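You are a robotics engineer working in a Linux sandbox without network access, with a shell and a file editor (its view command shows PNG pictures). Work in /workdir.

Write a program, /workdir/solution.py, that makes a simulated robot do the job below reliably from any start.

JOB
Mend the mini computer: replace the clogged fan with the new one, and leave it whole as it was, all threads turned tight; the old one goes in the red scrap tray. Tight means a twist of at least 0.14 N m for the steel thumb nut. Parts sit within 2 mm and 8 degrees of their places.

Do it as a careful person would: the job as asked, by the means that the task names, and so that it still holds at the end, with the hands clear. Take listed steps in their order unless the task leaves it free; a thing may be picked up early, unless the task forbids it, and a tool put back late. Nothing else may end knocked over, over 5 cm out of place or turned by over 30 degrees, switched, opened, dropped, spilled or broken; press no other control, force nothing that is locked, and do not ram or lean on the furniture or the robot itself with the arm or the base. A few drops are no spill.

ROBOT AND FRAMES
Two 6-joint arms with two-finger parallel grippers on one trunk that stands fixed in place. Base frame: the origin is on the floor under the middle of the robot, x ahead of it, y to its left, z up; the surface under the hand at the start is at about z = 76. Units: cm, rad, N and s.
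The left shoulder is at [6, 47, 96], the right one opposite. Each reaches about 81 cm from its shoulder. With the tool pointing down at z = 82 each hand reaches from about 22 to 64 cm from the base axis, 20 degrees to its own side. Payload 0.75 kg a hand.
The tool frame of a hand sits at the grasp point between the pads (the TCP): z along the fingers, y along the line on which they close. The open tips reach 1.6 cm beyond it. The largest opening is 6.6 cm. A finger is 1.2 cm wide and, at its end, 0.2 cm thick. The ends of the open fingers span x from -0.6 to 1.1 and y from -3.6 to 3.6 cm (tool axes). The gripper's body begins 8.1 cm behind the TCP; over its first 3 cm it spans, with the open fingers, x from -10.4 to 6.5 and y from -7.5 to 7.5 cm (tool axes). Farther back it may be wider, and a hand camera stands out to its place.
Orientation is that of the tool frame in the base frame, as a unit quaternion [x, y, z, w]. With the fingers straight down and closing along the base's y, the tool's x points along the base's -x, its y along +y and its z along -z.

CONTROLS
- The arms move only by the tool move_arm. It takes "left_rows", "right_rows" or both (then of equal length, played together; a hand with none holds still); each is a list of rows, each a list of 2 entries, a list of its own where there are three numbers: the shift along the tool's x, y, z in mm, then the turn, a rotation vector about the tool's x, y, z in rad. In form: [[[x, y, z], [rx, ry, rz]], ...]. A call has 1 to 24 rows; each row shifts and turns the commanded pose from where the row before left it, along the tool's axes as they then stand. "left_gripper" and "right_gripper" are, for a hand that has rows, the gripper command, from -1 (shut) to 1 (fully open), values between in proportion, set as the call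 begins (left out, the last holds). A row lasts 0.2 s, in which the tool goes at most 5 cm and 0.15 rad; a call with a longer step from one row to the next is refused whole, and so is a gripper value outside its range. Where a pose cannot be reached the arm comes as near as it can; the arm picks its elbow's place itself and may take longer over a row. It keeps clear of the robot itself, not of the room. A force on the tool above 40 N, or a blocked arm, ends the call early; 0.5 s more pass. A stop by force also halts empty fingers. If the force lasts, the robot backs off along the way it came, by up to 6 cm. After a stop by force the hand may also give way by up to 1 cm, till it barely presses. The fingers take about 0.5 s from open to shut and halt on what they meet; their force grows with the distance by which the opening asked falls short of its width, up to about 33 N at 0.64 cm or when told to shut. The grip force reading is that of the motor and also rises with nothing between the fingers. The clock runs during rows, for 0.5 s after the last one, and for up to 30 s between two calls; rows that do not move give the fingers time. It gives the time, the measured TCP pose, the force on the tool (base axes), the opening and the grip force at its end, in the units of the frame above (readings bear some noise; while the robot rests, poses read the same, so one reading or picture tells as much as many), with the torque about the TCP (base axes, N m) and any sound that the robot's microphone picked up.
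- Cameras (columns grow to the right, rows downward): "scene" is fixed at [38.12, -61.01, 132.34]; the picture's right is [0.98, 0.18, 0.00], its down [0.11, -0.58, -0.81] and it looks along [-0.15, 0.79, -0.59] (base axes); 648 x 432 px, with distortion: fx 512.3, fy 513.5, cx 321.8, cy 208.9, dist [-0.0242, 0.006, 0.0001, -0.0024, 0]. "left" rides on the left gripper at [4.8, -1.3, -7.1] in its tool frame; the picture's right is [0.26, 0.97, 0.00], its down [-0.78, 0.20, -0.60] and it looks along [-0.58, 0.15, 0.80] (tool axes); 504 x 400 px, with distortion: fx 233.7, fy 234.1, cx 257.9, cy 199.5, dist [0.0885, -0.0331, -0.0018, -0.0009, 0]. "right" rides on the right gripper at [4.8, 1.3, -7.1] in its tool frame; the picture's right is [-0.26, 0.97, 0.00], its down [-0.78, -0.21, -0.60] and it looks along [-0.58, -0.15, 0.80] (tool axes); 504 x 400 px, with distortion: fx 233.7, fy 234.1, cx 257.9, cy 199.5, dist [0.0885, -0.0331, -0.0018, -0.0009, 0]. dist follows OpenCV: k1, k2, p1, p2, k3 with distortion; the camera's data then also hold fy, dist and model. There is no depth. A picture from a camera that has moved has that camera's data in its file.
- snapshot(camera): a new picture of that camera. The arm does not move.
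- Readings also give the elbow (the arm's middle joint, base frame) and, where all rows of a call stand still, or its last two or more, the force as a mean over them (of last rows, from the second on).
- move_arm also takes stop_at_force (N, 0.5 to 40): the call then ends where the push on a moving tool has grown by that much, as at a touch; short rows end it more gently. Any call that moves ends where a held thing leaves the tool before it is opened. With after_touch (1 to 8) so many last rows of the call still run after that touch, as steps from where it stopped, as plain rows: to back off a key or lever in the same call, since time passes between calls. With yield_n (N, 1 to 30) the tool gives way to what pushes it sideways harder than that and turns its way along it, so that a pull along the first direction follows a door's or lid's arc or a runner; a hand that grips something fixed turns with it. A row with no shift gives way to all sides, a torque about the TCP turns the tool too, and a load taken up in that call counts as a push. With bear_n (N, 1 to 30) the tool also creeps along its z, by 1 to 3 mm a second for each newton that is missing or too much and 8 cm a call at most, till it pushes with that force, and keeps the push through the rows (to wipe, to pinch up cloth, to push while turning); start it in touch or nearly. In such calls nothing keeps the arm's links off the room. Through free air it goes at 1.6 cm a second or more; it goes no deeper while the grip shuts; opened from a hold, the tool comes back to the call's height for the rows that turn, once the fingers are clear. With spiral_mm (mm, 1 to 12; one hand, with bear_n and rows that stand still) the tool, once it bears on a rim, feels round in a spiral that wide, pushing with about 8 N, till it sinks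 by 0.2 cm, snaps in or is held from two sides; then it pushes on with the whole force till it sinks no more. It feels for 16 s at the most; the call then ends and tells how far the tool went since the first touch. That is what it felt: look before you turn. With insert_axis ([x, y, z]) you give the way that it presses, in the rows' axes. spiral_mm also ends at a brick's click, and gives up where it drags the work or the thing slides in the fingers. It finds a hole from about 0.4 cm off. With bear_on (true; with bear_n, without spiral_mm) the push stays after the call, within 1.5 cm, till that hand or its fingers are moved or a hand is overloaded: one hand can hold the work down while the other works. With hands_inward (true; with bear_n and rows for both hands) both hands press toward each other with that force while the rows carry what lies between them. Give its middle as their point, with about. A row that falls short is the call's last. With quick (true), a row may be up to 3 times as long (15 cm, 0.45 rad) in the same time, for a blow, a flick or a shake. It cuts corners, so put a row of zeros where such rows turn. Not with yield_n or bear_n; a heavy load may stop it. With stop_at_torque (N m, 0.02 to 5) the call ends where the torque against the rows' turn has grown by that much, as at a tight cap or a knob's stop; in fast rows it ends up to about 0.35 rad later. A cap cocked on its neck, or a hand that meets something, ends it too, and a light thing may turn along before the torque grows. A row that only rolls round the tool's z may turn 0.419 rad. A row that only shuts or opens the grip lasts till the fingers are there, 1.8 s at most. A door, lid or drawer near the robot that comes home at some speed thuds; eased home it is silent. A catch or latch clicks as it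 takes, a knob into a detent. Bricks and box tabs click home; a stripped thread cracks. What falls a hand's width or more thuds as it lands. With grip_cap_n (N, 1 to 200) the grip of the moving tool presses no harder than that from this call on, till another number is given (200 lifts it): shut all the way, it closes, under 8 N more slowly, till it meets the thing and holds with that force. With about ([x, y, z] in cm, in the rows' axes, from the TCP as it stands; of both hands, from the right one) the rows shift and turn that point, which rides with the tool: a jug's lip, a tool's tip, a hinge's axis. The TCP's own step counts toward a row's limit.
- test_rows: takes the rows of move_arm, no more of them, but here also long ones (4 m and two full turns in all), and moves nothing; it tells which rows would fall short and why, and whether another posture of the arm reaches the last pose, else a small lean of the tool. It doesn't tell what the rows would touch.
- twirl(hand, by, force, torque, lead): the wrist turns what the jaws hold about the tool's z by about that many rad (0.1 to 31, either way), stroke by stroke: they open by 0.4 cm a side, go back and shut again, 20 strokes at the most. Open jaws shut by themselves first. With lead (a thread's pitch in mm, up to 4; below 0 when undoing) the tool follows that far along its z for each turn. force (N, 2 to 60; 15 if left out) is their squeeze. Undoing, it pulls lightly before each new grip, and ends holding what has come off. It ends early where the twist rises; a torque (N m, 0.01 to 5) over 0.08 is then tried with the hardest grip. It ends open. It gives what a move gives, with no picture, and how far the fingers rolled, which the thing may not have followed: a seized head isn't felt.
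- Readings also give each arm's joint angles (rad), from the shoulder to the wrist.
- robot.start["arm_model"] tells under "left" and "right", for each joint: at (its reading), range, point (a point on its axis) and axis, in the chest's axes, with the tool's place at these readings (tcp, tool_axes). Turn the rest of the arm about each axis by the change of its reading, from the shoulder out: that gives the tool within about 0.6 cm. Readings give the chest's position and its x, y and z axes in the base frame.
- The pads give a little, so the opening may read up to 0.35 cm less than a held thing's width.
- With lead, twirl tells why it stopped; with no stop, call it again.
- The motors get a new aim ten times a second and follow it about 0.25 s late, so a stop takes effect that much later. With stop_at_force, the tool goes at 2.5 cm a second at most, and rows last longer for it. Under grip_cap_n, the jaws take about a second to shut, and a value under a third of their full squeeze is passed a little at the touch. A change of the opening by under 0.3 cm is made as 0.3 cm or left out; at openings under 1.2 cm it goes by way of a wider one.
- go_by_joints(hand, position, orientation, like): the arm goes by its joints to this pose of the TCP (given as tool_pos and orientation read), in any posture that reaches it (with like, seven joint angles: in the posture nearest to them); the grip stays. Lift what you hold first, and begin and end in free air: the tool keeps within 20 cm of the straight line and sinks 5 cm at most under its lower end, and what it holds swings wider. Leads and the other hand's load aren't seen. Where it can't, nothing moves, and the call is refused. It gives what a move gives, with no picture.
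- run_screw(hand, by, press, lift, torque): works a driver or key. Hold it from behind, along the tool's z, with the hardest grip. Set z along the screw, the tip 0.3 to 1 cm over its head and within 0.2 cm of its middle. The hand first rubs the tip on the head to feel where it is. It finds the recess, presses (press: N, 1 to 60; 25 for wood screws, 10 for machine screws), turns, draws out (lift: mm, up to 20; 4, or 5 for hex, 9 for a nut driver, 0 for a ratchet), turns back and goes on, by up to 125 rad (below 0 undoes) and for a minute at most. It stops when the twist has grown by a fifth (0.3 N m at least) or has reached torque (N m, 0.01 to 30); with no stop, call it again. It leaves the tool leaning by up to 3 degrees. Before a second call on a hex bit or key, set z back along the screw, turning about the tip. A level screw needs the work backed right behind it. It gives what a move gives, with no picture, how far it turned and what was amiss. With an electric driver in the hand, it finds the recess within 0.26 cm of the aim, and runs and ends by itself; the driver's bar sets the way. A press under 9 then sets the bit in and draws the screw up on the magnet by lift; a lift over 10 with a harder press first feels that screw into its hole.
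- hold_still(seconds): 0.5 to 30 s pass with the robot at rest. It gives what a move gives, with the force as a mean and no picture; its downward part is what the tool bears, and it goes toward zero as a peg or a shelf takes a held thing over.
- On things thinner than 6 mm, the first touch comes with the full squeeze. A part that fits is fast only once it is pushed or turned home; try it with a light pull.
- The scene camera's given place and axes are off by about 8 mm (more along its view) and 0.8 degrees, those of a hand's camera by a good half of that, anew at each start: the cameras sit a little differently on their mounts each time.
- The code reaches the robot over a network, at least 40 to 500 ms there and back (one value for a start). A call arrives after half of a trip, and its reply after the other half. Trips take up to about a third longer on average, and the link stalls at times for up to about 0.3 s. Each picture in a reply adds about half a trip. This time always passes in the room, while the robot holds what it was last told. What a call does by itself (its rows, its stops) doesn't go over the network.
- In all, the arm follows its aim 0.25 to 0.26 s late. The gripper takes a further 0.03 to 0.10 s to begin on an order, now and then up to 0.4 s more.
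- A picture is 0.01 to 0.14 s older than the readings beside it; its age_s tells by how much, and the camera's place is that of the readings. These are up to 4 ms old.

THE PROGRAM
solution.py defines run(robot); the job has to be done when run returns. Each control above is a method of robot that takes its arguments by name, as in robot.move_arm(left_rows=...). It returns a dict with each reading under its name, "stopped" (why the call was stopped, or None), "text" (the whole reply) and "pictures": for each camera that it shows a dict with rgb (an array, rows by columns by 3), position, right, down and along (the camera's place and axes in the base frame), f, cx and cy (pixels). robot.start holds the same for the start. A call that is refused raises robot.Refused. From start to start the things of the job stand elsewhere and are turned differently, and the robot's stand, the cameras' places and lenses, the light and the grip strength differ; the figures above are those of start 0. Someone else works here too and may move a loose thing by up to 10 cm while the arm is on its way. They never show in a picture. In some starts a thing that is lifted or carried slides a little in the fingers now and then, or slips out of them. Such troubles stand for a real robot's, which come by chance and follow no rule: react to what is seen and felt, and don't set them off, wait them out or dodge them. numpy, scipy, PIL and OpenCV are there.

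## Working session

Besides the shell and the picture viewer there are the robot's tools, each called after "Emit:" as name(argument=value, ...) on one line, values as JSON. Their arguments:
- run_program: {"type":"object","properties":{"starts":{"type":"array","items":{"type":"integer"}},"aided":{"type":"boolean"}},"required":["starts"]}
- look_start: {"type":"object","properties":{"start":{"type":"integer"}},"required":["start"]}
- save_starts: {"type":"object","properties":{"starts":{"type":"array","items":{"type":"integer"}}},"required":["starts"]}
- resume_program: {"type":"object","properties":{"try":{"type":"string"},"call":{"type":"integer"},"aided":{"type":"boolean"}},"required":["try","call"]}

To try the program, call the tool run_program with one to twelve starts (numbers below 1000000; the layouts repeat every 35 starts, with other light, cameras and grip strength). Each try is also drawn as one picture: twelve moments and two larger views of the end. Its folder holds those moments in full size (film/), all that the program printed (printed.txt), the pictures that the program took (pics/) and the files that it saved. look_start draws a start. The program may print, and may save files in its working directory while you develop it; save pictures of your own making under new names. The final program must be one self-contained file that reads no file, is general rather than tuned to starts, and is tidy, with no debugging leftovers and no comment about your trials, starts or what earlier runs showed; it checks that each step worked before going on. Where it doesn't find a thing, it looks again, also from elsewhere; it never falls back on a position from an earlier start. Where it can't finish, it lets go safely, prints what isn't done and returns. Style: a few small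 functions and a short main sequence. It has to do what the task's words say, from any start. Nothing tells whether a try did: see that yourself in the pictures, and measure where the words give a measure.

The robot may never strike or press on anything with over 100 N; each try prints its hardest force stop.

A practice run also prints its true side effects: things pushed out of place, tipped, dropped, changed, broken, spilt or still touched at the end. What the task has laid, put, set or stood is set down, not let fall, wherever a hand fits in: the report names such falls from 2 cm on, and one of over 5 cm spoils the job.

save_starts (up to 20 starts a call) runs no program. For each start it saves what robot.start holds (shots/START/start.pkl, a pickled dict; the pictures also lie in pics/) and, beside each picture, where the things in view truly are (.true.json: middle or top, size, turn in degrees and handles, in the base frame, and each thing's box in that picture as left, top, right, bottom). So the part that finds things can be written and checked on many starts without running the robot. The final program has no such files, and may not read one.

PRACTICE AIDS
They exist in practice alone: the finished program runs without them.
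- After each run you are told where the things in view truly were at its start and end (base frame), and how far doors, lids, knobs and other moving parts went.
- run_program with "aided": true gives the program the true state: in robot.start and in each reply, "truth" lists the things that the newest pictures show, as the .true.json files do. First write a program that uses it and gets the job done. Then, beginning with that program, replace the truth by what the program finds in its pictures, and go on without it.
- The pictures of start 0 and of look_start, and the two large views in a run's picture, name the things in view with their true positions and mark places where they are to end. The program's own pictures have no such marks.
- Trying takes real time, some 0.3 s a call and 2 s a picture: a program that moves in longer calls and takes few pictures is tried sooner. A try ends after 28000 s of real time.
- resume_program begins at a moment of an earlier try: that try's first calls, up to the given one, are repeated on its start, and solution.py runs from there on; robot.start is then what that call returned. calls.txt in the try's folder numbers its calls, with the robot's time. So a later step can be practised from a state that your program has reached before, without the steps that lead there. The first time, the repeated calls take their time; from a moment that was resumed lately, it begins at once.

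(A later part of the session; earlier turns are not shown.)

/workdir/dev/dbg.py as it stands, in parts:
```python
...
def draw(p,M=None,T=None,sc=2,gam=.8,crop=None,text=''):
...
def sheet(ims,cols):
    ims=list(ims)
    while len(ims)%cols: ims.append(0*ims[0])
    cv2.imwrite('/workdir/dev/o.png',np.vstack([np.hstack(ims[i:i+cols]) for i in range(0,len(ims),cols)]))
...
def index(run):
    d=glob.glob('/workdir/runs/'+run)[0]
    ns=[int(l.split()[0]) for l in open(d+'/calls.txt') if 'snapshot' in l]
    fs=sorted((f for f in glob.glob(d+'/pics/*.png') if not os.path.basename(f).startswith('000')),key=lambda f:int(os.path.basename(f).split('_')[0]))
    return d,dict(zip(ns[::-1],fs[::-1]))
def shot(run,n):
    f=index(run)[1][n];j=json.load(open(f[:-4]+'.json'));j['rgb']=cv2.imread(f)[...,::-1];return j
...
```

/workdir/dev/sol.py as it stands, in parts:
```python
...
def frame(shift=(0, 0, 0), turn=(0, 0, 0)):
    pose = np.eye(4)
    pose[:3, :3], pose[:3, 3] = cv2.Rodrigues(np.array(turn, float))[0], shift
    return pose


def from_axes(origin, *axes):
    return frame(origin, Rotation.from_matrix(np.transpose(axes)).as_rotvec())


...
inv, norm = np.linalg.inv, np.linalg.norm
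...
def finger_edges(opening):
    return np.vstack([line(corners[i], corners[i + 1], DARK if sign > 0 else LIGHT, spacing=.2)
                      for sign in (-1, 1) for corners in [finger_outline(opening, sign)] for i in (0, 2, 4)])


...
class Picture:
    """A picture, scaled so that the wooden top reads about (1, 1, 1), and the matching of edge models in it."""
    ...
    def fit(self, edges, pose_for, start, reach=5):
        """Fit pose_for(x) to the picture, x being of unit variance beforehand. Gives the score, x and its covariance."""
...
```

Emit:
run_program(starts=[570,573,574,575,576,577,578,579,580,581,582,583])

```text
start 570: the program ran to its end; ended at 1384 s after 828 calls; force stops 0; side effects: none; picture: runs/075_start570/film.png
truly, at the start (base frame, cm): mini computer case middle [35.5, 6.9, 78.1], turned -57.0 degrees; vented lid middle [35.5, 6.9, 78.9], turned -57.0 degrees; new fan middle [39.0, -11.1, 76.5], turned 87.0 degrees; steel thumb nut middle [32.9, 10.9, 80.0], turned -57.0 degrees; steel thumb nut middle [38.1, 2.8, 80.0], turned -57.0 degrees; clogged fan middle [35.5, 6.9, 77.9], turned -57.0 degrees; red scrap tray top [52.0, 6.1, 76.4], turned -76.0 degrees; red scrap tray middle [52.0, 6.1, 77.1], turned -76.0 degrees; empty white reel middle [53.5, -9.5, 77.2], turned -70.0 degrees; kitchen scale tare button middle [62.4, -2.5, 77.9], slid to -0.0 (shut 0.0, open 0.2)
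truly, at the end (base frame, cm): mini computer case middle [35.1, 6.6, 78.1], turned -58.0 degrees; vented lid middle [35.2, 6.7, 78.9], turned -58.0 degrees; new fan middle [35.1, 6.6, 77.9], turned 32.0 degrees; steel thumb nut middle [32.6, 10.7, 80.0], turned -39.0 degrees; steel thumb nut middle [37.7, 2.6, 80.0], turned -71.0 degrees; clogged fan middle [52.2, 5.9, 76.9], turned 29.0 degrees; red scrap tray top [52.0, 6.1, 76.4], turned -76.0 degrees; empty white reel middle [53.5, -9.5, 77.2], turned -70.0 degrees; red scrap tray middle [52.0, 6.1, 77.1], turned -76.0 degrees; mug middle [63.0, -17.0, 80.7], turned -120.0 degrees
truly, parts that move: kitchen scale tare button slides from 0 (shut) to 2 (open) mm: -0 at the start, -0 to -0 on the way, -0 at the end; top desk drawer slides from 0 (shut) to 360 (open) mm: 0 at the start, 0 to 0 on the way, 0 at the end; middle desk drawer slides from 0 (shut) to 360 (open) mm: 0 at the start, 0 to 0 on the way, 0 at the end
take off lid: stopped in row 8 (left hand): the held thing left the tool; the commanded pose is now the measured one
take off lid: stopped in row 15 (left hand): the held thing left the tool; the commanded pose is now the measured one

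start 573: the program ran to its end; ended at 1238 s after 804 calls; force stops 0; side effects: none; picture: runs/075_start573/film.png
truly, at the start (base frame, cm): mini computer case middle [40.0, 13.0, 78.1], turned -133.0 degrees; vented lid middle [40.0, 13.0, 78.9], turned -133.0 degrees; new fan middle [34.6, 0.7, 76.5], turned -165.0 degrees; steel thumb nut middle [43.3, 16.5, 80.0], turned -133.0 degrees; steel thumb nut middle [36.7, 9.5, 80.0], turned -133.0 degrees; clogged fan middle [40.0, 13.0, 77.9], turned -133.0 degrees; red scrap tray top [37.1, -18.7, 76.4], turned -85.0 degrees; red scrap tray middle [37.1, -18.7, 77.1], turned -85.0 degrees; empty white reel middle [53.5, -9.5, 77.2], turned -70.0 degrees; kitchen scale tare button middle [62.4, -2.5, 77.9], slid to -0.0 (shut 0.0, open 0.2); mug middle [63.0, -17.0, 80.7], turned -120.0 degrees; soldering iron middle [66.1, 34.4, 79.9], turned -90.0 degrees
truly, at the end (base frame, cm): mini computer case middle [39.1, 13.7, 78.1], turned -134.0 degrees; vented lid middle [39.1, 13.7, 78.9], turned -134.0 degrees; new fan middle [39.1, 13.7, 77.9], turned -44.0 degrees; steel thumb nut middle [42.4, 17.2, 80.0], turned -86.0 degrees; steel thumb nut middle [35.7, 10.2, 80.0], turned -60.0 degrees; clogged fan middle [37.2, -18.5, 76.9], turned -175.0 degrees; red scrap tray top [37.1, -18.6, 76.4], turned -85.0 degrees; red scrap tray middle [37.1, -18.6, 77.1], turned -85.0 degrees; empty white reel middle [53.5, -9.5, 77.2], turned -70.0 degrees; mug middle [63.0, -17.0, 80.7], turned -120.0 degrees
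truly, parts that move: kitchen scale tare button slides from 0 (shut) to 2 (open) mm: -0 at the start, -0 to -0 on the way, -0 at the end; top desk drawer slides from 0 (shut) to 360 (open) mm: 0 at the start, 0 to 0 on the way, 0 at the end; middle desk drawer slides from 0 (shut) to 360 (open) mm: 0 at the start, 0 to 0 on the way, 0 at the end
put on lid: stopped in row 22 (left hand): the held thing left the tool; the commanded pose is now the measured one

start 574: the program ran to its end; ended at 265 s after 177 calls; force stops 0; side effects: none; picture: runs/075_start574/film.png
truly, at the start (base frame, cm): mini computer case middle [43.2, -1.2, 78.1], turned -80.0 degrees; vented lid middle [43.2, -1.2, 78.9], turned -80.0 degrees; new fan middle [38.2, 12.3, 76.5], turned 32.0 degrees; steel thumb nut middle [42.4, 3.5, 80.0], turned -80.0 degrees; steel thumb nut middle [44.1, -6.0, 80.0], turned -80.0 degrees; red scrap tray top [35.0, -15.5, 76.4], turned 169.0 degrees; red scrap tray middle [35.0, -15.5, 77.1], turned 169.0 degrees; empty white reel middle [48.5, -14.5, 77.2], turned -70.0 degrees; mug middle [58.0, -22.0, 80.7], turned -120.0 degrees; kitchen scale tare button middle [57.4, -7.5, 77.9], slid to -0.0 (shut 0.0, open 0.2); lid middle [72.0, -23.0, 97.0], turned -70.0 degrees; water bottle middle [72.0, -23.0, 86.6], turned -70.0 degrees; kitchen scale middle [66.0, -2.0, 76.9], turned -90.0 degrees; top desk drawer middle [43.5, -6.9, 61.8], slid to 0.0 (shut 0.0, open 36.0)
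truly, at the end (base frame, cm): mini computer case middle [43.2, -1.2, 78.1], turned -80.0 degrees; vented lid middle [43.2, -1.2, 78.9], turned -80.0 degrees; new fan middle [38.2, 12.3, 76.5], turned 32.0 degrees; steel thumb nut middle [42.4, 3.5, 80.0], turned -80.0 degrees; steel thumb nut middle [44.1, -6.0, 80.0], turned -80.0 degrees; red scrap tray top [35.0, -15.5, 76.4], turned 169.0 degrees; red scrap tray middle [35.0, -15.5, 77.1], turned 169.0 degrees; empty white reel middle [48.5, -14.5, 77.2], turned -70.0 degrees; green practice board middle [54.5, 41.5, 77.4], turned -90.0 degrees; steel board holder middle [54.5, 41.5, 76.7], turned -90.0 degrees; mug middle [58.0, -22.0, 80.7], turned -120.0 degrees; soldering iron middle [61.1, 29.5, 79.9], turned -90.0 degrees; soldering iron rest middle [61.0, 31.0, 78.3], turned -90.0 degrees; kitchen scale tare button middle [57.4, -7.5, 77.9], slid to -0.0 (shut 0.0, open 0.2)
truly, parts that move: kitchen scale tare button slides from 0 (shut) to 2 (open) mm: -0 at the start, -0 to -0 on the way, -0 at the end; top desk drawer slides from 0 (shut) to 360 (open) mm: 0 at the start, 0 to 0 on the way, 0 at the end
look round: the left camera does not see its fingers
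look round: the left camera does not see its fingers
look round: the left camera does not see its fingers
look round: the left camera does not see its fingers
look round: the left camera does not see its fingers
look round: the left camera does not see its fingers
look round: the left camera does not see its fingers
Not done: look round, take off nut, take off nut, take off lid, scrap old fan, fit new fan, put on lid, screw on nut, screw on nut, put case back

start 575: the program ran to its end; ended at 1293 s after 717 calls; force stops 0; side effects: none; picture: runs/075_start575/film.png
truly, at the start (base frame, cm): mini computer case middle [35.2, 5.2, 78.1], turned -151.0 degrees; vented lid middle [35.2, 5.2, 78.9], turned -151.0 degrees; new fan middle [48.5, -1.9, 76.5], turned -12.0 degrees; steel thumb nut middle [39.4, 7.5, 80.0], turned -151.0 degrees; steel thumb nut middle [31.0, 2.9, 80.0], turned -151.0 degrees; clogged fan middle [35.2, 5.2, 77.9], turned -151.0 degrees; red scrap tray top [36.0, -14.5, 76.4], turned 91.0 degrees; red scrap tray middle [36.0, -14.5, 77.1], turned 91.0 degrees; empty white reel middle [48.5, -14.5, 77.2], turned -70.0 degrees; mug middle [58.0, -22.0, 80.7], turned -120.0 degrees; kitchen scale tare button middle [57.4, -7.5, 77.9], slid to -0.0 (shut 0.0, open 0.2); lid middle [72.0, -23.0, 97.0], turned -70.0 degrees; water bottle middle [72.0, -23.0, 86.6], turned -70.0 degrees; kitchen scale middle [66.0, -2.0, 76.9], turned -90.0 degrees; top desk drawer middle [43.5, -6.9, 61.8], slid to 0.0 (shut 0.0, open 36.0)
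truly, at the end (base frame, cm): mini computer case middle [33.5, 6.8, 78.1], turned -143.0 degrees; vented lid middle [33.5, 6.8, 78.9], turned -143.0 degrees; new fan middle [33.5, 6.8, 77.9], turned -53.0 degrees; steel thumb nut middle [37.3, 9.6, 80.0], turned -144.0 degrees; steel thumb nut middle [29.6, 3.9, 80.0], turned -159.0 degrees; clogged fan middle [36.1, -14.5, 76.9], turned -89.0 degrees; red scrap tray top [36.1, -14.5, 76.4], turned 90.0 degrees; red scrap tray middle [36.1, -14.5, 77.1], turned 90.0 degrees; empty white reel middle [48.5, -14.5, 77.2], turned -70.0 degrees; green practice board middle [54.5, 41.5, 77.4], turned -90.0 degrees; steel board holder middle [54.5, 41.5, 76.7], turned -90.0 degrees; mug middle [58.0, -22.0, 80.7], turned -120.0 degrees; soldering iron middle [61.1, 29.4, 79.9], turned -90.0 degrees; soldering iron rest middle [61.0, 31.0, 78.3], turned -90.0 degrees; kitchen scale tare button middle [57.4, -7.5, 77.9], slid to -0.0 (shut 0.0, open 0.2)
truly, parts that move: kitchen scale tare button slides from 0 (shut) to 2 (open) mm: -0 at the start, -0 to -0 on the way, -0 at the end; top desk drawer slides from 0 (shut) to 360 (open) mm: 0 at the start, 0 to 0 on the way, 0 at the end; spray head slides from 0 (shut) to 5 (open) mm: -0 at the start, -0 to -0 on the way, -0 at the end; middle desk drawer slides from 0 (shut) to 360 (open) mm: 0 at the start, 0 to 0 on the way, 0 at the end; soldering switch slides from 0 (shut) to 12 (open) mm: 0 at the start, 0 to 0 on the way, 0 at the end
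fit new fan: a pose is out of reach

start 576: the program ran to its end; ended at 1424 s after 786 calls; force stops 0; side effects: none; picture: runs/075_start576/film.png
truly, at the start (base frame, cm): mini computer case middle [42.5, 8.8, 78.1], turned -50.0 degrees; vented lid middle [42.5, 8.8, 78.9], turned -50.0 degrees; new fan middle [31.6, -2.9, 76.5], turned 167.0 degrees; steel thumb nut middle [39.4, 12.5, 80.0], turned -50.0 degrees; steel thumb nut middle [45.6, 5.1, 80.0], turned -50.0 degrees; clogged fan middle [42.5, 8.8, 77.9], turned -50.0 degrees; red scrap tray top [34.7, -18.7, 76.4], turned -74.0 degrees; red scrap tray middle [34.7, -18.7, 77.1], turned -74.0 degrees; empty white reel middle [48.5, -14.5, 77.2], turned -70.0 degrees; kitchen scale tare button middle [57.4, -7.5, 77.9], slid to -0.0 (shut 0.0, open 0.2); mug middle [58.0, -22.0, 80.7], turned -120.0 degrees; soldering iron middle [61.1, 29.4, 79.9], turned -90.0 degrees; top desk drawer middle [43.5, -6.9, 61.8], slid to 0.0 (shut 0.0, open 36.0); kitchen scale middle [66.0, -2.0, 76.9], turned -90.0 degrees; soldering iron rest middle [61.0, 31.0, 78.3], turned -90.0 degrees; green practice board middle [54.5, 41.5, 77.4], turned -90.0 degrees
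truly, at the end (base frame, cm): mini computer case middle [39.2, 7.2, 78.1], turned -52.0 degrees; vented lid middle [39.2, 7.2, 78.9], turned -52.0 degrees; new fan middle [39.2, 7.2, 77.9], turned -142.0 degrees; steel thumb nut middle [36.2, 11.0, 80.0], turned 30.0 degrees; steel thumb nut middle [42.1, 3.4, 80.0], turned -65.0 degrees; clogged fan middle [34.8, -18.6, 76.9], turned 91.0 degrees; red scrap tray top [34.7, -18.7, 76.4], turned -74.0 degrees; red scrap tray middle [34.7, -18.7, 77.1], turned -74.0 degrees; empty white reel middle [48.5, -14.5, 77.2], turned -70.0 degrees; green practice board middle [54.5, 41.5, 77.4], turned -90.0 degrees; steel board holder middle [54.5, 41.5, 76.7], turned -90.0 degrees; mug middle [58.0, -22.0, 80.7], turned -120.0 degrees; soldering iron middle [61.1, 29.4, 79.9], turned -90.0 degrees; soldering iron rest middle [61.0, 31.0, 78.3], turned -90.0 degrees; kitchen scale tare button middle [57.4, -7.5, 77.9], slid to -0.0 (shut 0.0, open 0.2)
truly, parts that move: kitchen scale tare button slides from 0 (shut) to 2 (open) mm: -0 at the start, -0 to -0 on the way, -0 at the end; top desk drawer slides from 0 (shut) to 360 (open) mm: 0 at the start, 0 to 0 on the way, 0 at the end; spray head slides from 0 (shut) to 5 (open) mm: -0 at the start, -0 to -0 on the way, -0 at the end; soldering switch slides from 0 (shut) to 12 (open) mm: 0 at the start, 0 to 0 on the way, 0 at the end; middle desk drawer slides from 0 (shut) to 360 (open) mm: 0 at the start, 0 to 0 on the way, 0 at the end
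take off lid: stopped in row 9 (left hand): the held thing left the tool; the commanded pose is now the measured one
put on lid: stopped in row 5 (left hand): the held thing left the tool; the commanded pose is now the measured one

start 577: the program ran to its end; ended at 1150 s after 694 calls; force stops 0; side effects: none; picture: runs/075_start577/film.png
truly, at the start (base frame, cm): mini computer case middle [45.6, 13.9, 78.1], turned -73.0 degrees; vented lid middle [45.6, 13.9, 78.9], turned -73.0 degrees; new fan middle [36.3, 16.7, 76.5], turned 145.0 degrees; steel thumb nut middle [44.2, 18.5, 80.0], turned -73.0 degrees; steel thumb nut middle [46.9, 9.3, 80.0], turned -73.0 degrees; clogged fan middle [45.6, 13.9, 77.9], turned -73.0 degrees; red scrap tray top [35.7, -3.7, 76.4], turned -41.0 degrees; red scrap tray middle [35.7, -3.7, 77.1], turned -41.0 degrees; empty white reel middle [48.5, -4.5, 77.2], turned -70.0 degrees; mug middle [58.0, -12.0, 80.7], turned -120.0 degrees; kitchen scale tare button middle [57.4, 2.5, 77.9], slid to -0.0 (shut 0.0, open 0.2); water bottle middle [72.0, -13.0, 86.6], turned -70.0 degrees; soldering iron middle [61.1, 39.5, 79.9], turned -90.0 degrees; kitchen scale middle [66.0, 8.0, 76.9], turned -90.0 degrees
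truly, at the end (base frame, cm): mini computer case middle [45.4, 14.0, 78.1], turned -71.0 degrees; vented lid middle [45.4, 14.0, 78.9], turned -70.0 degrees; new fan middle [45.4, 14.0, 77.9], turned -161.0 degrees; steel thumb nut middle [43.8, 18.6, 80.0], turned -28.0 degrees; steel thumb nut middle [47.0, 9.5, 80.0], turned -25.0 degrees; clogged fan middle [36.0, -3.8, 76.9], turned 94.0 degrees; red scrap tray top [35.8, -3.8, 76.4], turned -41.0 degrees; red scrap tray middle [35.8, -3.8, 77.1], turned -41.0 degrees; empty white reel middle [48.5, -4.5, 77.2], turned -70.0 degrees; mug middle [58.0, -12.0, 80.7], turned -120.0 degrees
truly, parts that move: kitchen scale tare button slides from 0 (shut) to 2 (open) mm: -0 at the start, -0 to -0 on the way, -0 at the end; top desk drawer slides from 0 (shut) to 360 (open) mm: 0 at the start, 0 to 0 on the way, 0 at the end; soldering switch slides from 0 (shut) to 12 (open) mm: 0 at the start, 0 to 0 on the way, 0 at the end; middle desk drawer slides from 0 (shut) to 360 (open) mm: 0 at the start, 0 to 0 on the way, 0 at the end

start 578: the program ran to its end; ended at 1470 s after 788 calls; force stops 0; side effects: none; picture: runs/075_start578/film.png
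truly, at the start (base frame, cm): mini computer case middle [44.4, 10.7, 78.1], turned -96.0 degrees; vented lid middle [44.4, 10.7, 78.9], turned -96.0 degrees; new fan middle [35.2, 12.0, 76.5], turned -145.0 degrees; steel thumb nut middle [44.9, 15.5, 80.0], turned -96.0 degrees; steel thumb nut middle [43.9, 6.0, 80.0], turned -96.0 degrees; clogged fan middle [44.4, 10.7, 77.9], turned -96.0 degrees; red scrap tray top [38.1, -6.5, 76.4], turned 166.0 degrees; red scrap tray middle [38.1, -6.5, 77.1], turned 166.0 degrees; empty white reel middle [53.5, -4.5, 77.2], turned -70.0 degrees; mug middle [63.0, -12.0, 80.7], turned -120.0 degrees; kitchen scale tare button middle [62.4, 2.5, 77.9], slid to -0.0 (shut 0.0, open 0.2); top desk drawer middle [48.5, 3.1, 61.8], slid to 0.0 (shut 0.0, open 36.0); water bottle middle [77.0, -13.0, 86.6], turned -70.0 degrees
truly, at the end (base frame, cm): mini computer case middle [44.2, 10.6, 78.1], turned -96.0 degrees; vented lid middle [44.1, 10.6, 78.9], turned -96.0 degrees; new fan middle [44.2, 10.6, 77.9], turned -6.0 degrees; steel thumb nut middle [44.7, 15.4, 80.0], turned -126.0 degrees; steel thumb nut middle [43.6, 5.9, 80.0], turned -83.0 degrees; clogged fan middle [38.2, -6.5, 76.9], turned 92.0 degrees; red scrap tray top [38.2, -6.6, 76.4], turned 167.0 degrees; red scrap tray middle [38.2, -6.6, 77.1], turned 167.0 degrees; green practice board middle [59.5, 51.5, 77.4], turned -90.0 degrees; steel board holder middle [59.5, 51.5, 76.7], turned -90.0 degrees; empty white reel middle [53.5, -4.5, 77.2], turned -70.0 degrees; soldering iron middle [66.1, 39.5, 79.9], turned -90.0 degrees
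truly, parts that move: kitchen scale tare button slides from 0 (shut) to 2 (open) mm: -0 at the start, -0 to -0 on the way, -0 at the end; top desk drawer slides from 0 (shut) to 360 (open) mm: 0 at the start, 0 to 0 on the way, 0 at the end; soldering switch slides from 0 (shut) to 12 (open) mm: 0 at the start, 0 to 0 on the way, 0 at the end; middle desk drawer slides from 0 (shut) to 360 (open) mm: 0 at the start, 0 to 0 on the way, 0 at the end
put on lid: stopped in row 5 (left hand): the held thing left the tool; the commanded pose is now the measured one

start 579: the program ran to its end; ended at 1144 s after 774 calls; force stops 0; side effects: none; picture: runs/075_start579/film.png
truly, at the start (base frame, cm): mini computer case middle [40.1, 11.5, 78.1], turned -144.0 degrees; vented lid middle [40.1, 11.5, 78.9], turned -144.0 degrees; new fan middle [33.3, -6.8, 76.5], turned 161.0 degrees; steel thumb nut middle [44.0, 14.3, 80.0], turned -144.0 degrees; steel thumb nut middle [36.2, 8.7, 80.0], turned -144.0 degrees; clogged fan middle [40.1, 11.5, 77.9], turned -144.0 degrees; red scrap tray top [37.6, -18.3, 76.4], turned -4.0 degrees; red scrap tray middle [37.6, -18.3, 77.1], turned -4.0 degrees; empty white reel middle [48.5, -14.5, 77.2], turned -70.0 degrees; kitchen scale tare button middle [57.4, -7.5, 77.9], slid to -0.0 (shut 0.0, open 0.2); mug middle [58.0, -22.0, 80.7], turned -120.0 degrees; lid middle [72.0, -23.0, 97.0], turned -70.0 degrees; kitchen scale middle [66.0, -2.0, 76.9], turned -90.0 degrees; water bottle middle [72.0, -23.0, 86.6], turned -70.0 degrees; soldering iron middle [61.1, 29.4, 79.9], turned -90.0 degrees
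truly, at the end (base frame, cm): mini computer case middle [39.3, 13.7, 78.1], turned -126.0 degrees; vented lid middle [39.3, 13.7, 78.9], turned -126.0 degrees; new fan middle [39.3, 13.7, 77.9], turned -36.0 degrees; steel thumb nut middle [42.1, 17.6, 80.0], turned -84.0 degrees; steel thumb nut middle [36.4, 9.8, 80.0], turned -79.0 degrees; clogged fan middle [37.8, -18.2, 76.9], turned 176.0 degrees; red scrap tray top [37.6, -18.3, 76.4], turned -4.0 degrees; red scrap tray middle [37.6, -18.3, 77.1], turned -4.0 degrees; empty white reel middle [48.5, -14.5, 77.2], turned -70.0 degrees; mug middle [58.0, -22.0, 80.7], turned -120.0 degrees; soldering iron middle [61.1, 29.4, 79.9], turned -90.0 degrees; soldering iron rest middle [61.0, 31.0, 78.3], turned -90.0 degrees
truly, parts that move: kitchen scale tare button slides from 0 (shut) to 2 (open) mm: -0 at the start, -0 to -0 on the way, -0 at the end; soldering switch slides from 0 (shut) to 12 (open) mm: 0 at the start, 0 to 0 on the way, 0 at the end

start 580: the program ran to its end; ended at 1353 s after 845 calls; force stops 0; side effects: none; picture: runs/075_start580/film.png
truly, at the start (base frame, cm): mini computer case middle [46.3, 12.1, 78.1], turned -72.0 degrees; vented lid middle [46.3, 12.1, 78.9], turned -72.0 degrees; new fan middle [31.7, 1.3, 76.5], turned 99.0 degrees; steel thumb nut middle [44.8, 16.7, 80.0], turned -72.0 degrees; steel thumb nut middle [47.8, 7.6, 80.0], turned -72.0 degrees; clogged fan middle [46.3, 12.1, 77.9], turned -72.0 degrees; red scrap tray top [34.6, -12.7, 76.4], turned -75.0 degrees; red scrap tray middle [34.6, -12.7, 77.1], turned -75.0 degrees; empty white reel middle [48.5, -4.5, 77.2], turned -70.0 degrees; mug middle [58.0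, -12.0, 80.7], turned -120.0 degrees; soldering iron middle [61.1, 39.4, 79.9], turned -90.0 degrees; kitchen scale tare button middle [57.4, 2.5, 77.9], slid to -0.0 (shut 0.0, open 0.2); lid middle [72.0, -13.0, 97.0], turned -70.0 degrees; soldering iron rest middle [61.0, 41.0, 78.3], turned -90.0 degrees; kitchen scale middle [66.0, 8.0, 76.9], turned -90.0 degrees; green practice board middle [54.5, 51.5, 77.4], turned -90.0 degrees
truly, at the end (base frame, cm): mini computer case middle [46.1, 11.9, 78.1], turned -73.0 degrees; vented lid middle [46.1, 11.9, 78.9], turned -73.0 degrees; new fan middle [46.1, 11.9, 77.9], turned -73.0 degrees; steel thumb nut middle [44.6, 16.4, 80.0], turned -59.0 degrees; steel thumb nut middle [47.5, 7.3, 80.0], turned 81.0 degrees; clogged fan middle [34.8, -12.7, 76.9], turned 45.0 degrees; red scrap tray top [34.6, -12.7, 76.4], turned -75.0 degrees; red scrap tray middle [34.6, -12.7, 77.1], turned -75.0 degrees; empty white reel middle [48.5, -4.5, 77.2], turned -70.0 degrees; mug middle [58.0, -12.0, 80.7], turned -120.0 degrees
truly, parts that move: kitchen scale tare button slides from 0 (shut) to 2 (open) mm: -0 at the start, -0 to -0 on the way, -0 at the end; top desk drawer slides from 0 (shut) to 360 (open) mm: 0 at the start, 0 to 0 on the way, 0 at the end; soldering switch slides from 0 (shut) to 12 (open) mm: 0 at the start, 0 to 0 on the way, 0 at the end; middle desk drawer slides from 0 (shut) to 360 (open) mm: 0 at the start, 0 to 0 on the way, 0 at the end

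start 581: the program ran to its end; ended at 1340 s after 760 calls; force stops 0; side effects: none; picture: runs/075_start581/film.png
truly, at the start (base frame, cm): mini computer case middle [34.1, 1.0, 78.1], turned -78.0 degrees; vented lid middle [34.1, 1.0, 78.9], turned -78.0 degrees; new fan middle [34.3, -10.3, 76.5], turned 111.0 degrees; steel thumb nut middle [33.2, 5.7, 80.0], turned -78.0 degrees; steel thumb nut middle [35.1, -3.7, 80.0], turned -78.0 degrees; clogged fan middle [34.1, 1.0, 77.9], turned -78.0 degrees; red scrap tray top [46.9, 6.7, 76.4], turned 34.0 degrees; empty white reel middle [48.5, -14.5, 77.2], turned -70.0 degrees; red scrap tray middle [46.9, 6.7, 77.1], turned 34.0 degrees; mug middle [58.0, -22.0, 80.7], turned -120.0 degrees; kitchen scale tare button middle [57.4, -7.5, 77.9], slid to -0.0 (shut 0.0, open 0.2); soldering iron middle [61.1, 29.5, 79.9], turned -90.0 degrees; lid middle [72.0, -23.0, 97.0], turned -70.0 degrees; kitchen scale middle [66.0, -2.0, 76.9], turned -90.0 degrees; water bottle middle [72.0, -23.0, 86.6], turned -70.0 degrees; soldering iron rest middle [61.0, 31.0, 78.3], turned -90.0 degrees
truly, at the end (base frame, cm): mini computer case middle [32.4, 3.3, 78.1], turned -75.0 degrees; vented lid middle [32.5, 3.3, 78.9], turned -75.0 degrees; new fan middle [32.4, 3.3, 77.9], turned 15.0 degrees; steel thumb nut middle [31.2, 7.9, 80.0], turned -124.0 degrees; steel thumb nut middle [33.7, -1.4, 80.0], turned -54.0 degrees; clogged fan middle [47.2, 6.6, 76.9], turned 64.0 degrees; red scrap tray top [47.0, 6.7, 76.4], turned 34.0 degrees; empty white reel middle [48.5, -14.5, 77.2], turned -70.0 degrees; green practice board middle [54.5, 41.5, 77.4], turned -90.0 degrees; steel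 board holder middle [54.5, 41.5, 76.7], turned -90.0 degrees; mug middle [58.0, -22.0, 80.7], turned -120.0 degrees; red scrap tray middle [47.0, 6.7, 77.1], turned 34.0 degrees; soldering iron middle [61.1, 29.5, 79.9], turned -90.0 degrees; soldering iron rest middle [61.0, 31.0, 78.3], turned -90.0 degrees; kitchen scale tare button middle [57.4, -7.5, 77.9], slid to -0.0 (shut 0.0, open 0.2)
truly, parts that move: kitchen scale tare button slides from 0 (shut) to 2 (open) mm: -0 at the start, -0 to -0 on the way, -0 at the end; top desk drawer slides from 0 (shut) to 360 (open) mm: 0 at the start, 0 to 0 on the way, 0 at the end; spray head slides from 0 (shut) to 5 (open) mm: -0 at the start, -0 to -0 on the way, -0 at the end; middle desk drawer slides from 0 (shut) to 360 (open) mm: 0 at the start, 0 to 0 on the way, 0 at the end

start 582: the program ran to its end; ended at 1282 s after 709 calls; force stops 0; side effects: none; picture: runs/075_start582/film.png
truly, at the start (base frame, cm): mini computer case middle [34.2, 7.7, 78.1], turned -93.0 degrees; vented lid middle [34.2, 7.7, 78.9], turned -93.0 degrees; new fan middle [46.0, 8.0, 76.5], turned 74.0 degrees; steel thumb nut middle [34.5, 12.5, 80.0], turned -93.0 degrees; steel thumb nut middle [34.0, 3.0, 80.0], turned -93.0 degrees; red scrap tray top [37.4, -7.1, 76.4], turned -91.0 degrees; red scrap tray middle [37.4, -7.1, 77.1], turned -91.0 degrees; soldering iron middle [61.1, 39.5, 79.9], turned -90.0 degrees; empty white reel middle [48.5, -4.5, 77.2], turned -70.0 degrees; soldering iron rest middle [61.0, 41.0, 78.3], turned -90.0 degrees; mug middle [58.0, -12.0, 80.7], turned -120.0 degrees; green practice board middle [54.5, 51.5, 77.4], turned -90.0 degrees; steel board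 holder middle [54.5, 51.5, 76.7], turned -90.0 degrees; kitchen scale tare button middle [57.4, 2.5, 77.9], slid to -0.0 (shut 0.0, open 0.2); soldering iron lead middle [72.3, 26.6, 76.6]; kitchen scale middle [66.0, 8.0, 76.9], turned -90.0 degrees
truly, at the end (base frame, cm): mini computer case middle [34.6, 8.9, 78.1], turned -82.0 degrees; vented lid middle [34.7, 8.9, 78.9], turned -82.0 degrees; new fan middle [34.6, 8.9, 77.9], turned -82.0 degrees; steel thumb nut middle [33.9, 13.6, 80.0], turned -40.0 degrees; steel thumb nut middle [35.3, 4.1, 80.0], turned -75.0 degrees; clogged fan middle [37.7, -7.2, 76.9], turned 90.0 degrees; red scrap tray top [37.4, -7.1, 76.4], turned -91.0 degrees; red scrap tray middle [37.4, -7.1, 77.1], turned -91.0 degrees; empty white reel middle [48.5, -4.5, 77.2], turned -70.0 degrees; mug middle [58.0, -12.0, 80.7], turned -120.0 degrees
truly, parts that move: kitchen scale tare button slides from 0 (shut) to 2 (open) mm: -0 at the start, -0 to -0 on the way, -0 at the end; top desk drawer slides from 0 (shut) to 360 (open) mm: 0 at the start, 0 to 0 on the way, 0 at the end; soldering switch slides from 0 (shut) to 12 (open) mm: 0 at the start, 0 to 0 on the way, 0 at the end; spray head slides from 0 (shut) to 5 (open) mm: -0 at the start, -0 to -0 on the way, -0 at the end; middle desk drawer slides from 0 (shut) to 360 (open) mm: 0 at the start, 0 to 0 on the way, 0 at the end
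screw on nut: the nut is out of sight
screw on nut: a pose is out of reach
screw on nut: the nut lies where no hand gets at it

start 583: the program ran to its end; ended at 1288 s after 791 calls; force stops 0; side effects: none; picture: runs/075_start583/film.png
truly, at the start (base frame, cm): mini computer case middle [34.5, -2.3, 78.1], turned -103.0 degrees; vented lid middle [34.5, -2.3, 78.9], turned -103.0 degrees; new fan middle [37.9, 11.5, 76.5], turned -145.0 degrees; steel thumb nut middle [35.6, 2.4, 80.0], turned -103.0 degrees; steel thumb nut middle [33.4, -7.0, 80.0], turned -103.0 degrees; red scrap tray top [47.0, -0.3, 76.4], turned 161.0 degrees; empty white reel middle [48.5, -14.5, 77.2], turned -70.0 degrees; red scrap tray middle [47.0, -0.3, 77.1], turned 161.0 degrees; mug middle [58.0, -22.0, 80.7], turned -120.0 degrees; kitchen scale tare button middle [57.4, -7.5, 77.9], slid to -0.0 (shut 0.0, open 0.2); soldering iron middle [61.1, 29.5, 79.9], turned -90.0 degrees; soldering iron rest middle [61.0, 31.0, 78.3], turned -90.0 degrees; steel board holder middle [54.5, 41.5, 76.7], turned -90.0 degrees; kitchen scale middle [66.0, -2.0, 76.9], turned -90.0 degrees; water bottle middle [72.0, -23.0, 86.6], turned -70.0 degrees; soldering iron lead middle [72.3, 16.6, 76.6]
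truly, at the end (base frame, cm): mini computer case middle [35.3, -1.6, 78.1], turned -104.0 degrees; vented lid middle [35.3, -1.6, 78.9], turned -104.0 degrees; new fan middle [35.3, -1.6, 77.9], turned -14.0 degrees; steel thumb nut middle [36.4, 3.1, 80.0], turned -37.0 degrees; steel thumb nut middle [34.1, -6.3, 80.0], turned -87.0 degrees; clogged fan middle [47.2, -0.5, 76.9], turned 177.0 degrees; red scrap tray top [47.1, -0.3, 76.4], turned 161.0 degrees; empty white reel middle [48.5, -14.5, 77.2], turned -70.0 degrees; steel board holder middle [54.5, 41.5, 76.7], turned -90.0 degrees; mug middle [58.0, -22.0, 80.7], turned -120.0 degrees; red scrap tray middle [47.1, -0.3, 77.1], turned 161.0 degrees
truly, parts that move: kitchen scale tare button slides from 0 (shut) to 2 (open) mm: -0 at the start, -0 to -0 on the way, -0 at the end; top desk drawer slides from 0 (shut) to 360 (open) mm: 0 at the start, 0 to 0 on the way, 0 at the end; spray head slides from 0 (shut) to 5 (open) mm: -0 at the start, -0 to -0 on the way, -0 at the end; middle desk drawer slides from 0 (shut) to 360 (open) mm: 0 at the start, 0 to 0 on the way, 0 at the end
```

```bash
cd /workdir/dev; head -32 /workdir/runs/075_start574/calls.txt | tr '\n' ';'; cat > t2.py <<'E'
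from dbg import *
run='075_start574'
d,ix=index(run)
ns=[n for n in sorted(ix) if 'left' in ix[n]]
print(ns[:30])
ims=[]
for n in ns[:6]:
    p=Picture(shot(run,n))
    ims.append(draw(p,sc=1,gam=.6,text=str(n)))
sheet(ims,3)
E
python t2.py
```

```text
1 3.2 s move_arm;2 6.0 s move_arm;3 6.0 s snapshot;4 6.2 s snapshot;5 8.3 s snapshot;6 9.8 s snapshot;7 13.6 s move_arm;8 14.4 s move_arm;9 14.5 s snapshot;10 15.8 s move_arm;11 15.9 s snapshot;12 16.9 s move_arm;13 21.5 s move_arm;14 22.2 s move_arm;15 22.3 s snapshot;16 23.7 s move_arm;17 23.7 s snapshot;18 24.9 s move_arm;19 30.3 s move_arm;20 33.3 s move_arm;21 34.1 s move_arm;22 34.1 s snapshot;23 35.5 s move_arm;24 35.5 s snapshot;25 36.7 s move_arm;26 42.1 s move_arm;27 43.1 s move_arm;28 43.1 s snapshot;29 43.2 s snapshot;30 45.0 s snapshot;31 46.6 s snapshot;32 50.4 s move_arm;[9, 11, 15, 17, 22, 24, 34, 36, 40, 42, 47, 49, 59, 61, 65, 67, 72, 74, 84, 86, 90, 92, 97, 99, 109, 111, 115, 117, 122, 124]
```

View /workdir/dev/o.png

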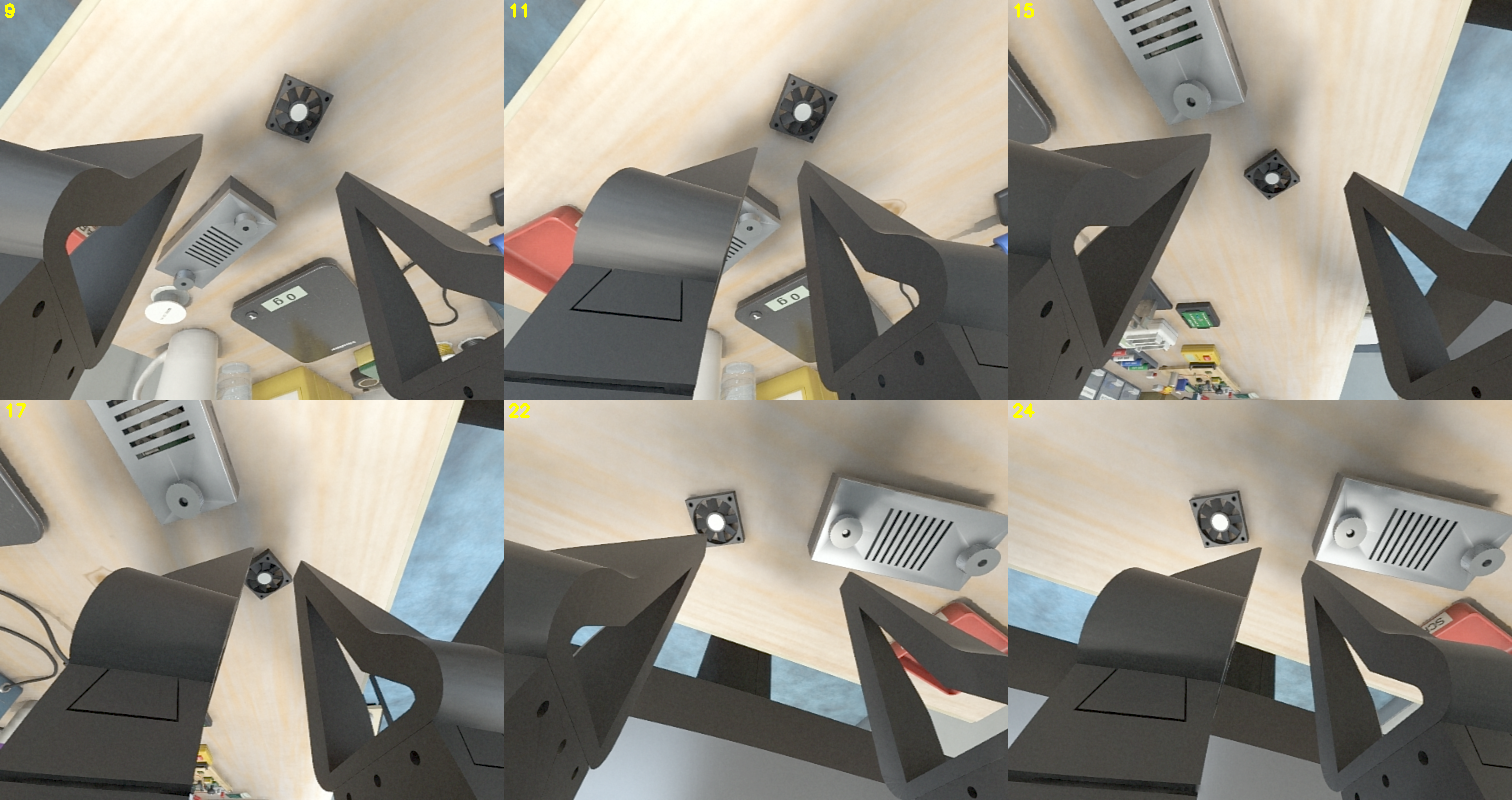

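```bash
cd /workdir/dev; cat > t2.py <<'E'
from dbg import *
run='075_start574'
s=1
M0=from_axes([4.8, -1.27 * s, -7.06], [.2562 * s, .9666, 0], [-.7758, .2055 * s, -.5966], [-.5767, .1532 * s, .8025])
ims=[]
for pair in ((9,11),(15,17),(22,24)):
    mount, doubt, least = M0, np.diag([.25, .25, .45, .005, .005, .005]), 1
    for n,(opening, guesses, reach) in zip(pair,((6.6, (-3, -1, 1, 3), 12), (2.2, (0,), 5))):
        picture, edges = Picture(shot(run,n)), finger_edges(opening)
        score, x, left = max((picture.fit(edges, lambda x: inv(mount @ frame(*np.split(doubt @ x, 2))), [*guess, 0, 0, 0], reach)
                                  for guess in itertools.product(guesses, repeat=3)), key=lambda fit: fit[0])
        mount, doubt, least = mount @ frame(*np.split(doubt @ x, 2)), doubt @ np.linalg.cholesky(left), min(least, score)
        print(n,score,x,mount[:3,3])
        im=draw(picture,edges,inv(mount),sc=3,gam=.6)[330:800,400:1200]
        ims.append(im)
sheet(ims,2)
E
python t2.py
```

```text
9 0.8204458161032255 [-1.62 -0.02 -1.04 -0.07 -0.49  0.56] [ 4.97 -1.73 -7.43]
11 0.07987711665633461 [-0.04 -0.02  0.02  0.04 -0.03  0.01] [ 4.97 -1.73 -7.43]
15 0.8305803855746554 [-1.61 -0.03 -1.02 -0.09 -0.49  0.55] [ 4.97 -1.73 -7.42]
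17 0.0657978074442627 [-0.03 -0.02  0.02  0.03 -0.02  0.01] [ 4.97 -1.73 -7.42]
22 0.8363185355075522 [-1.62 -0.02 -1.06 -0.07 -0.49  0.57] [ 4.97 -1.73 -7.44]
24 0.06766222141594289 [-0.03 -0.02  0.02  0.03 -0.02  0.01] [ 4.97 -1.74 -7.44]
```

View /workdir/dev/o.png

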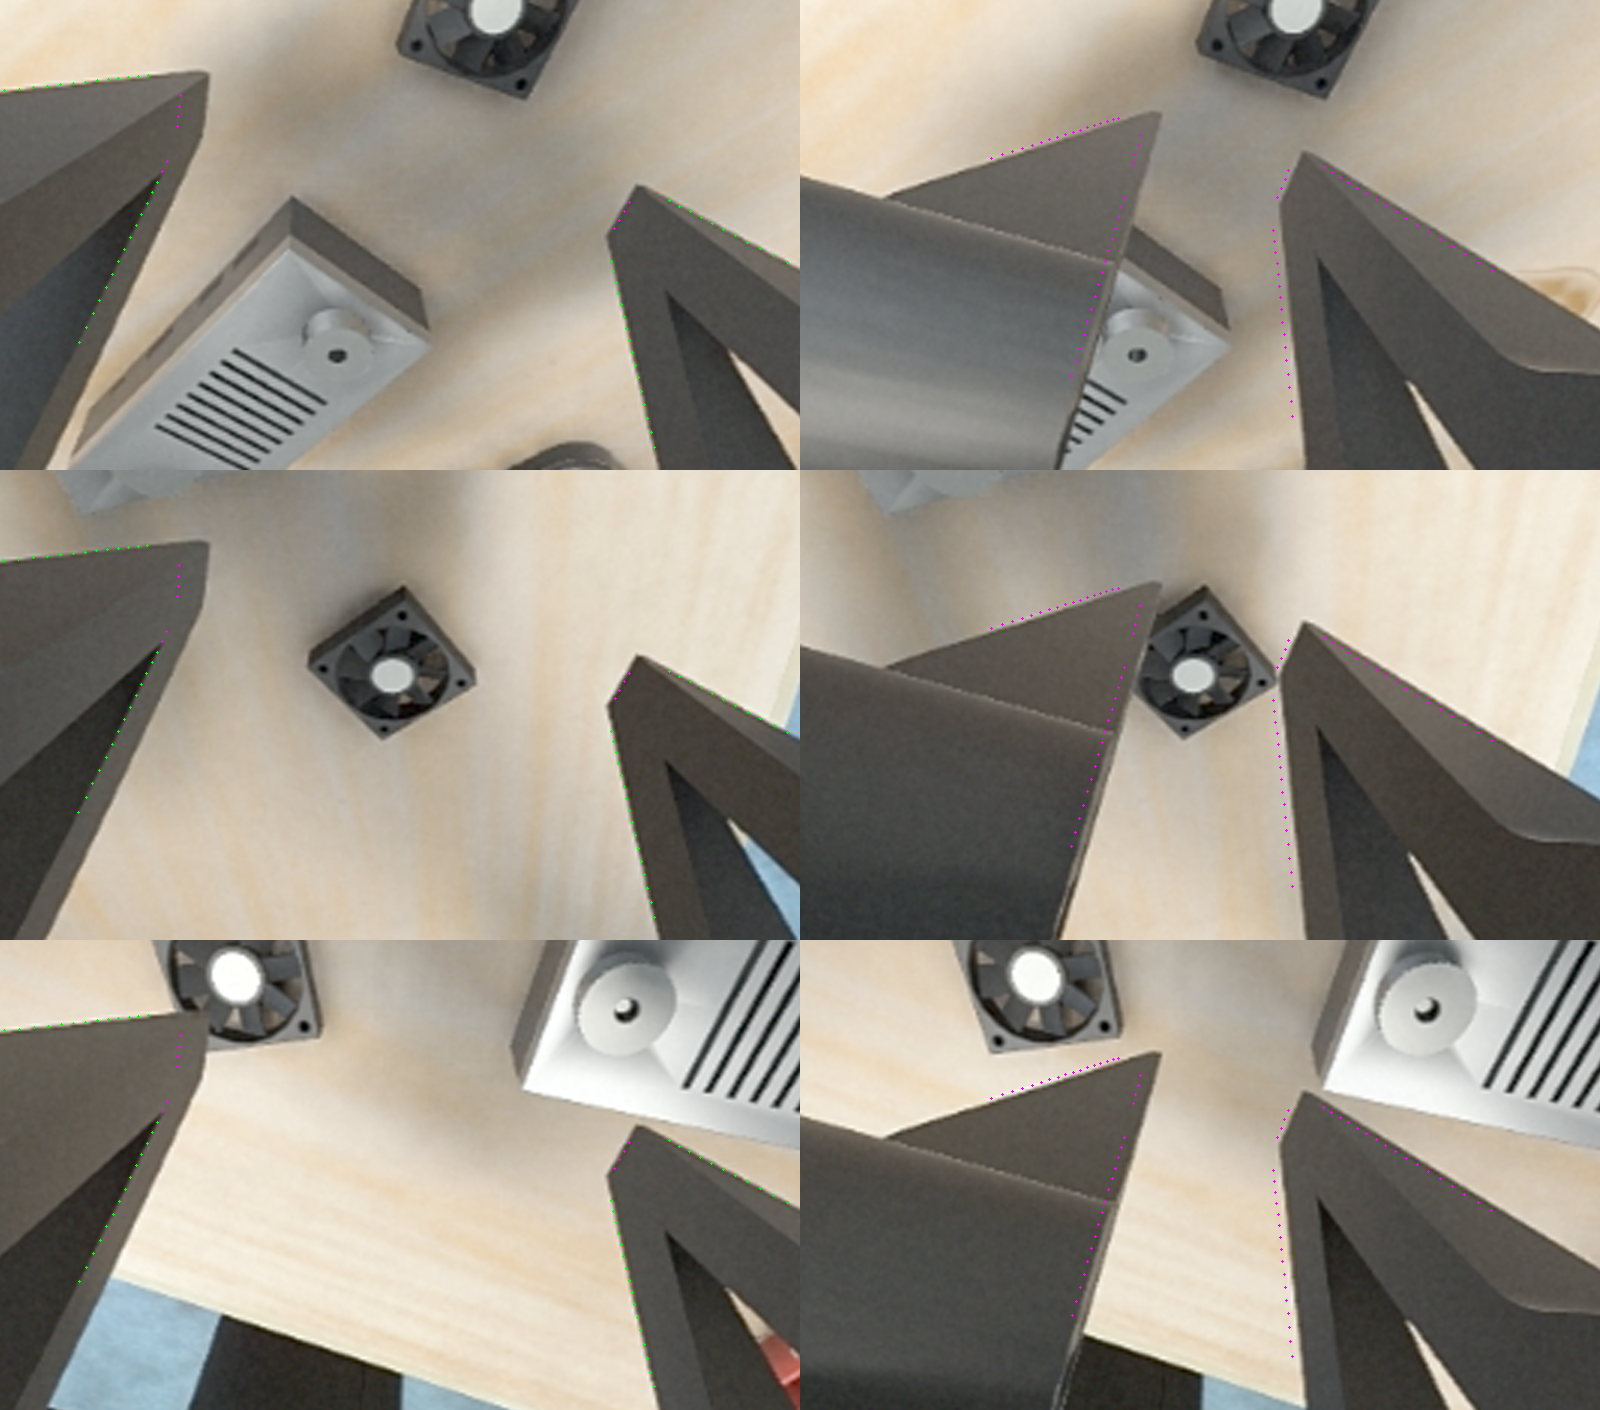

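```bash
cd /workdir/dev; cat > t2.py <<'E'
from dbg import *
run='075_start574'
s=1
M0=from_axes([4.8, -1.27 * s, -7.06], [.2562 * s, .9666, 0], [-.7758, .2055 * s, -.5966], [-.5767, .1532 * s, .8025])
doubt=np.diag([.25, .25, .45, .005, .005, .005])
for pair in ((9,11),(15,17)):
    p,q=[Picture(shot(run,n)) for n in pair]
    fits=[p.fit(finger_edges(6.6), lambda x: inv(M0 @ frame(*np.split(doubt @ x, 2))), [*g, 0, 0, 0], 12) for g in itertools.product((-3,-1,1,3),repeat=3)]
    fits.sort(key=lambda f:-f[0]);seen=[]
    for sc,x,left in fits:
        if any(norm(x-y)<.2 for y in seen): continue
        seen.append(x)
        m=M0@frame(*np.split(doubt@x,2));d=doubt@np.linalg.cholesky(left)
        s2=q.fit(finger_edges(2.2),lambda x: inv(m @ frame(*np.split(d @ x, 2))),np.zeros(6),5)[0]
        print(pair,'%.2f %.2f'%(sc,s2),x,sum(norm(f[1]-x)<.2 for f in fits))
        if len(seen)>5: break
E
python t2.py; grep -h calibrate /workdir/runs/0[67]*/log.txt | awk '{print $5}' | sort -n | awk '{a[NR]=$1} END{print NR; for(i=1;i<=30;i++) printf a[i]" "; print ""; print a[int(NR/2)], a[NR]}'; grep -c "" /dev/null; for f in /workdir/runs/0[67]*/log.txt; do grep -c calibrate $f; done | sort | uniq -c
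```

```text
(9, 11) 0.82 0.08 [-1.62 -0.02 -1.04 -0.07 -0.49  0.56] 6
(9, 11) 0.71 0.85 [-2.32  0.43 -2.34 -0.15 -0.52 -0.03] 9
(9, 11) 0.54 0.14 [-3.39 -0.55  0.27  0.09 -0.73  0.1 ] 2
(9, 11) 0.48 0.23 [-2.06 -1.6  -1.19  0.28 -0.48 -0.02] 1
(9, 11) 0.48 0.24 [-2.08 -1.39 -1.3   0.23 -0.47 -0.05] 2
(9, 11) 0.45 0.03 [-0.79 -0.34  0.55 -0.03 -0.21 -0.17] 5
(15, 17) 0.83 0.07 [-1.61 -0.03 -1.02 -0.09 -0.49  0.55] 7
(15, 17) 0.71 0.85 [-2.32  0.41 -2.33 -0.14 -0.53  0.04] 8
(15, 17) 0.63 0.54 [-1.78 -0.26 -0.65 -0.04 -0.42  0.15] 1
(15, 17) 0.56 0.16 [-3.39 -0.55  0.27  0.09 -0.72  0.05] 1
(15, 17) 0.47 0.29 [-2.12 -1.17 -1.43  0.21 -0.48 -0.04] 5
(15, 17) 0.46 0.08 [-1.54 -0.93 -0.52  0.15 -0.35 -0.04] 1
197
0 0 0 0 0.63 0.63 0.67 0.67 0.68 0.68 0.69 0.71 0.71 0.72 0.73 0.73 0.73 0.73 0.73 0.74 0.75 0.75 0.75 0.76 0.77 0.77 0.77 0.77 0.77 0.77 
0.84 0.94
0
      5 0
     47 2
     19 3
      7 4
      1 5
      1 6
      1 7
```

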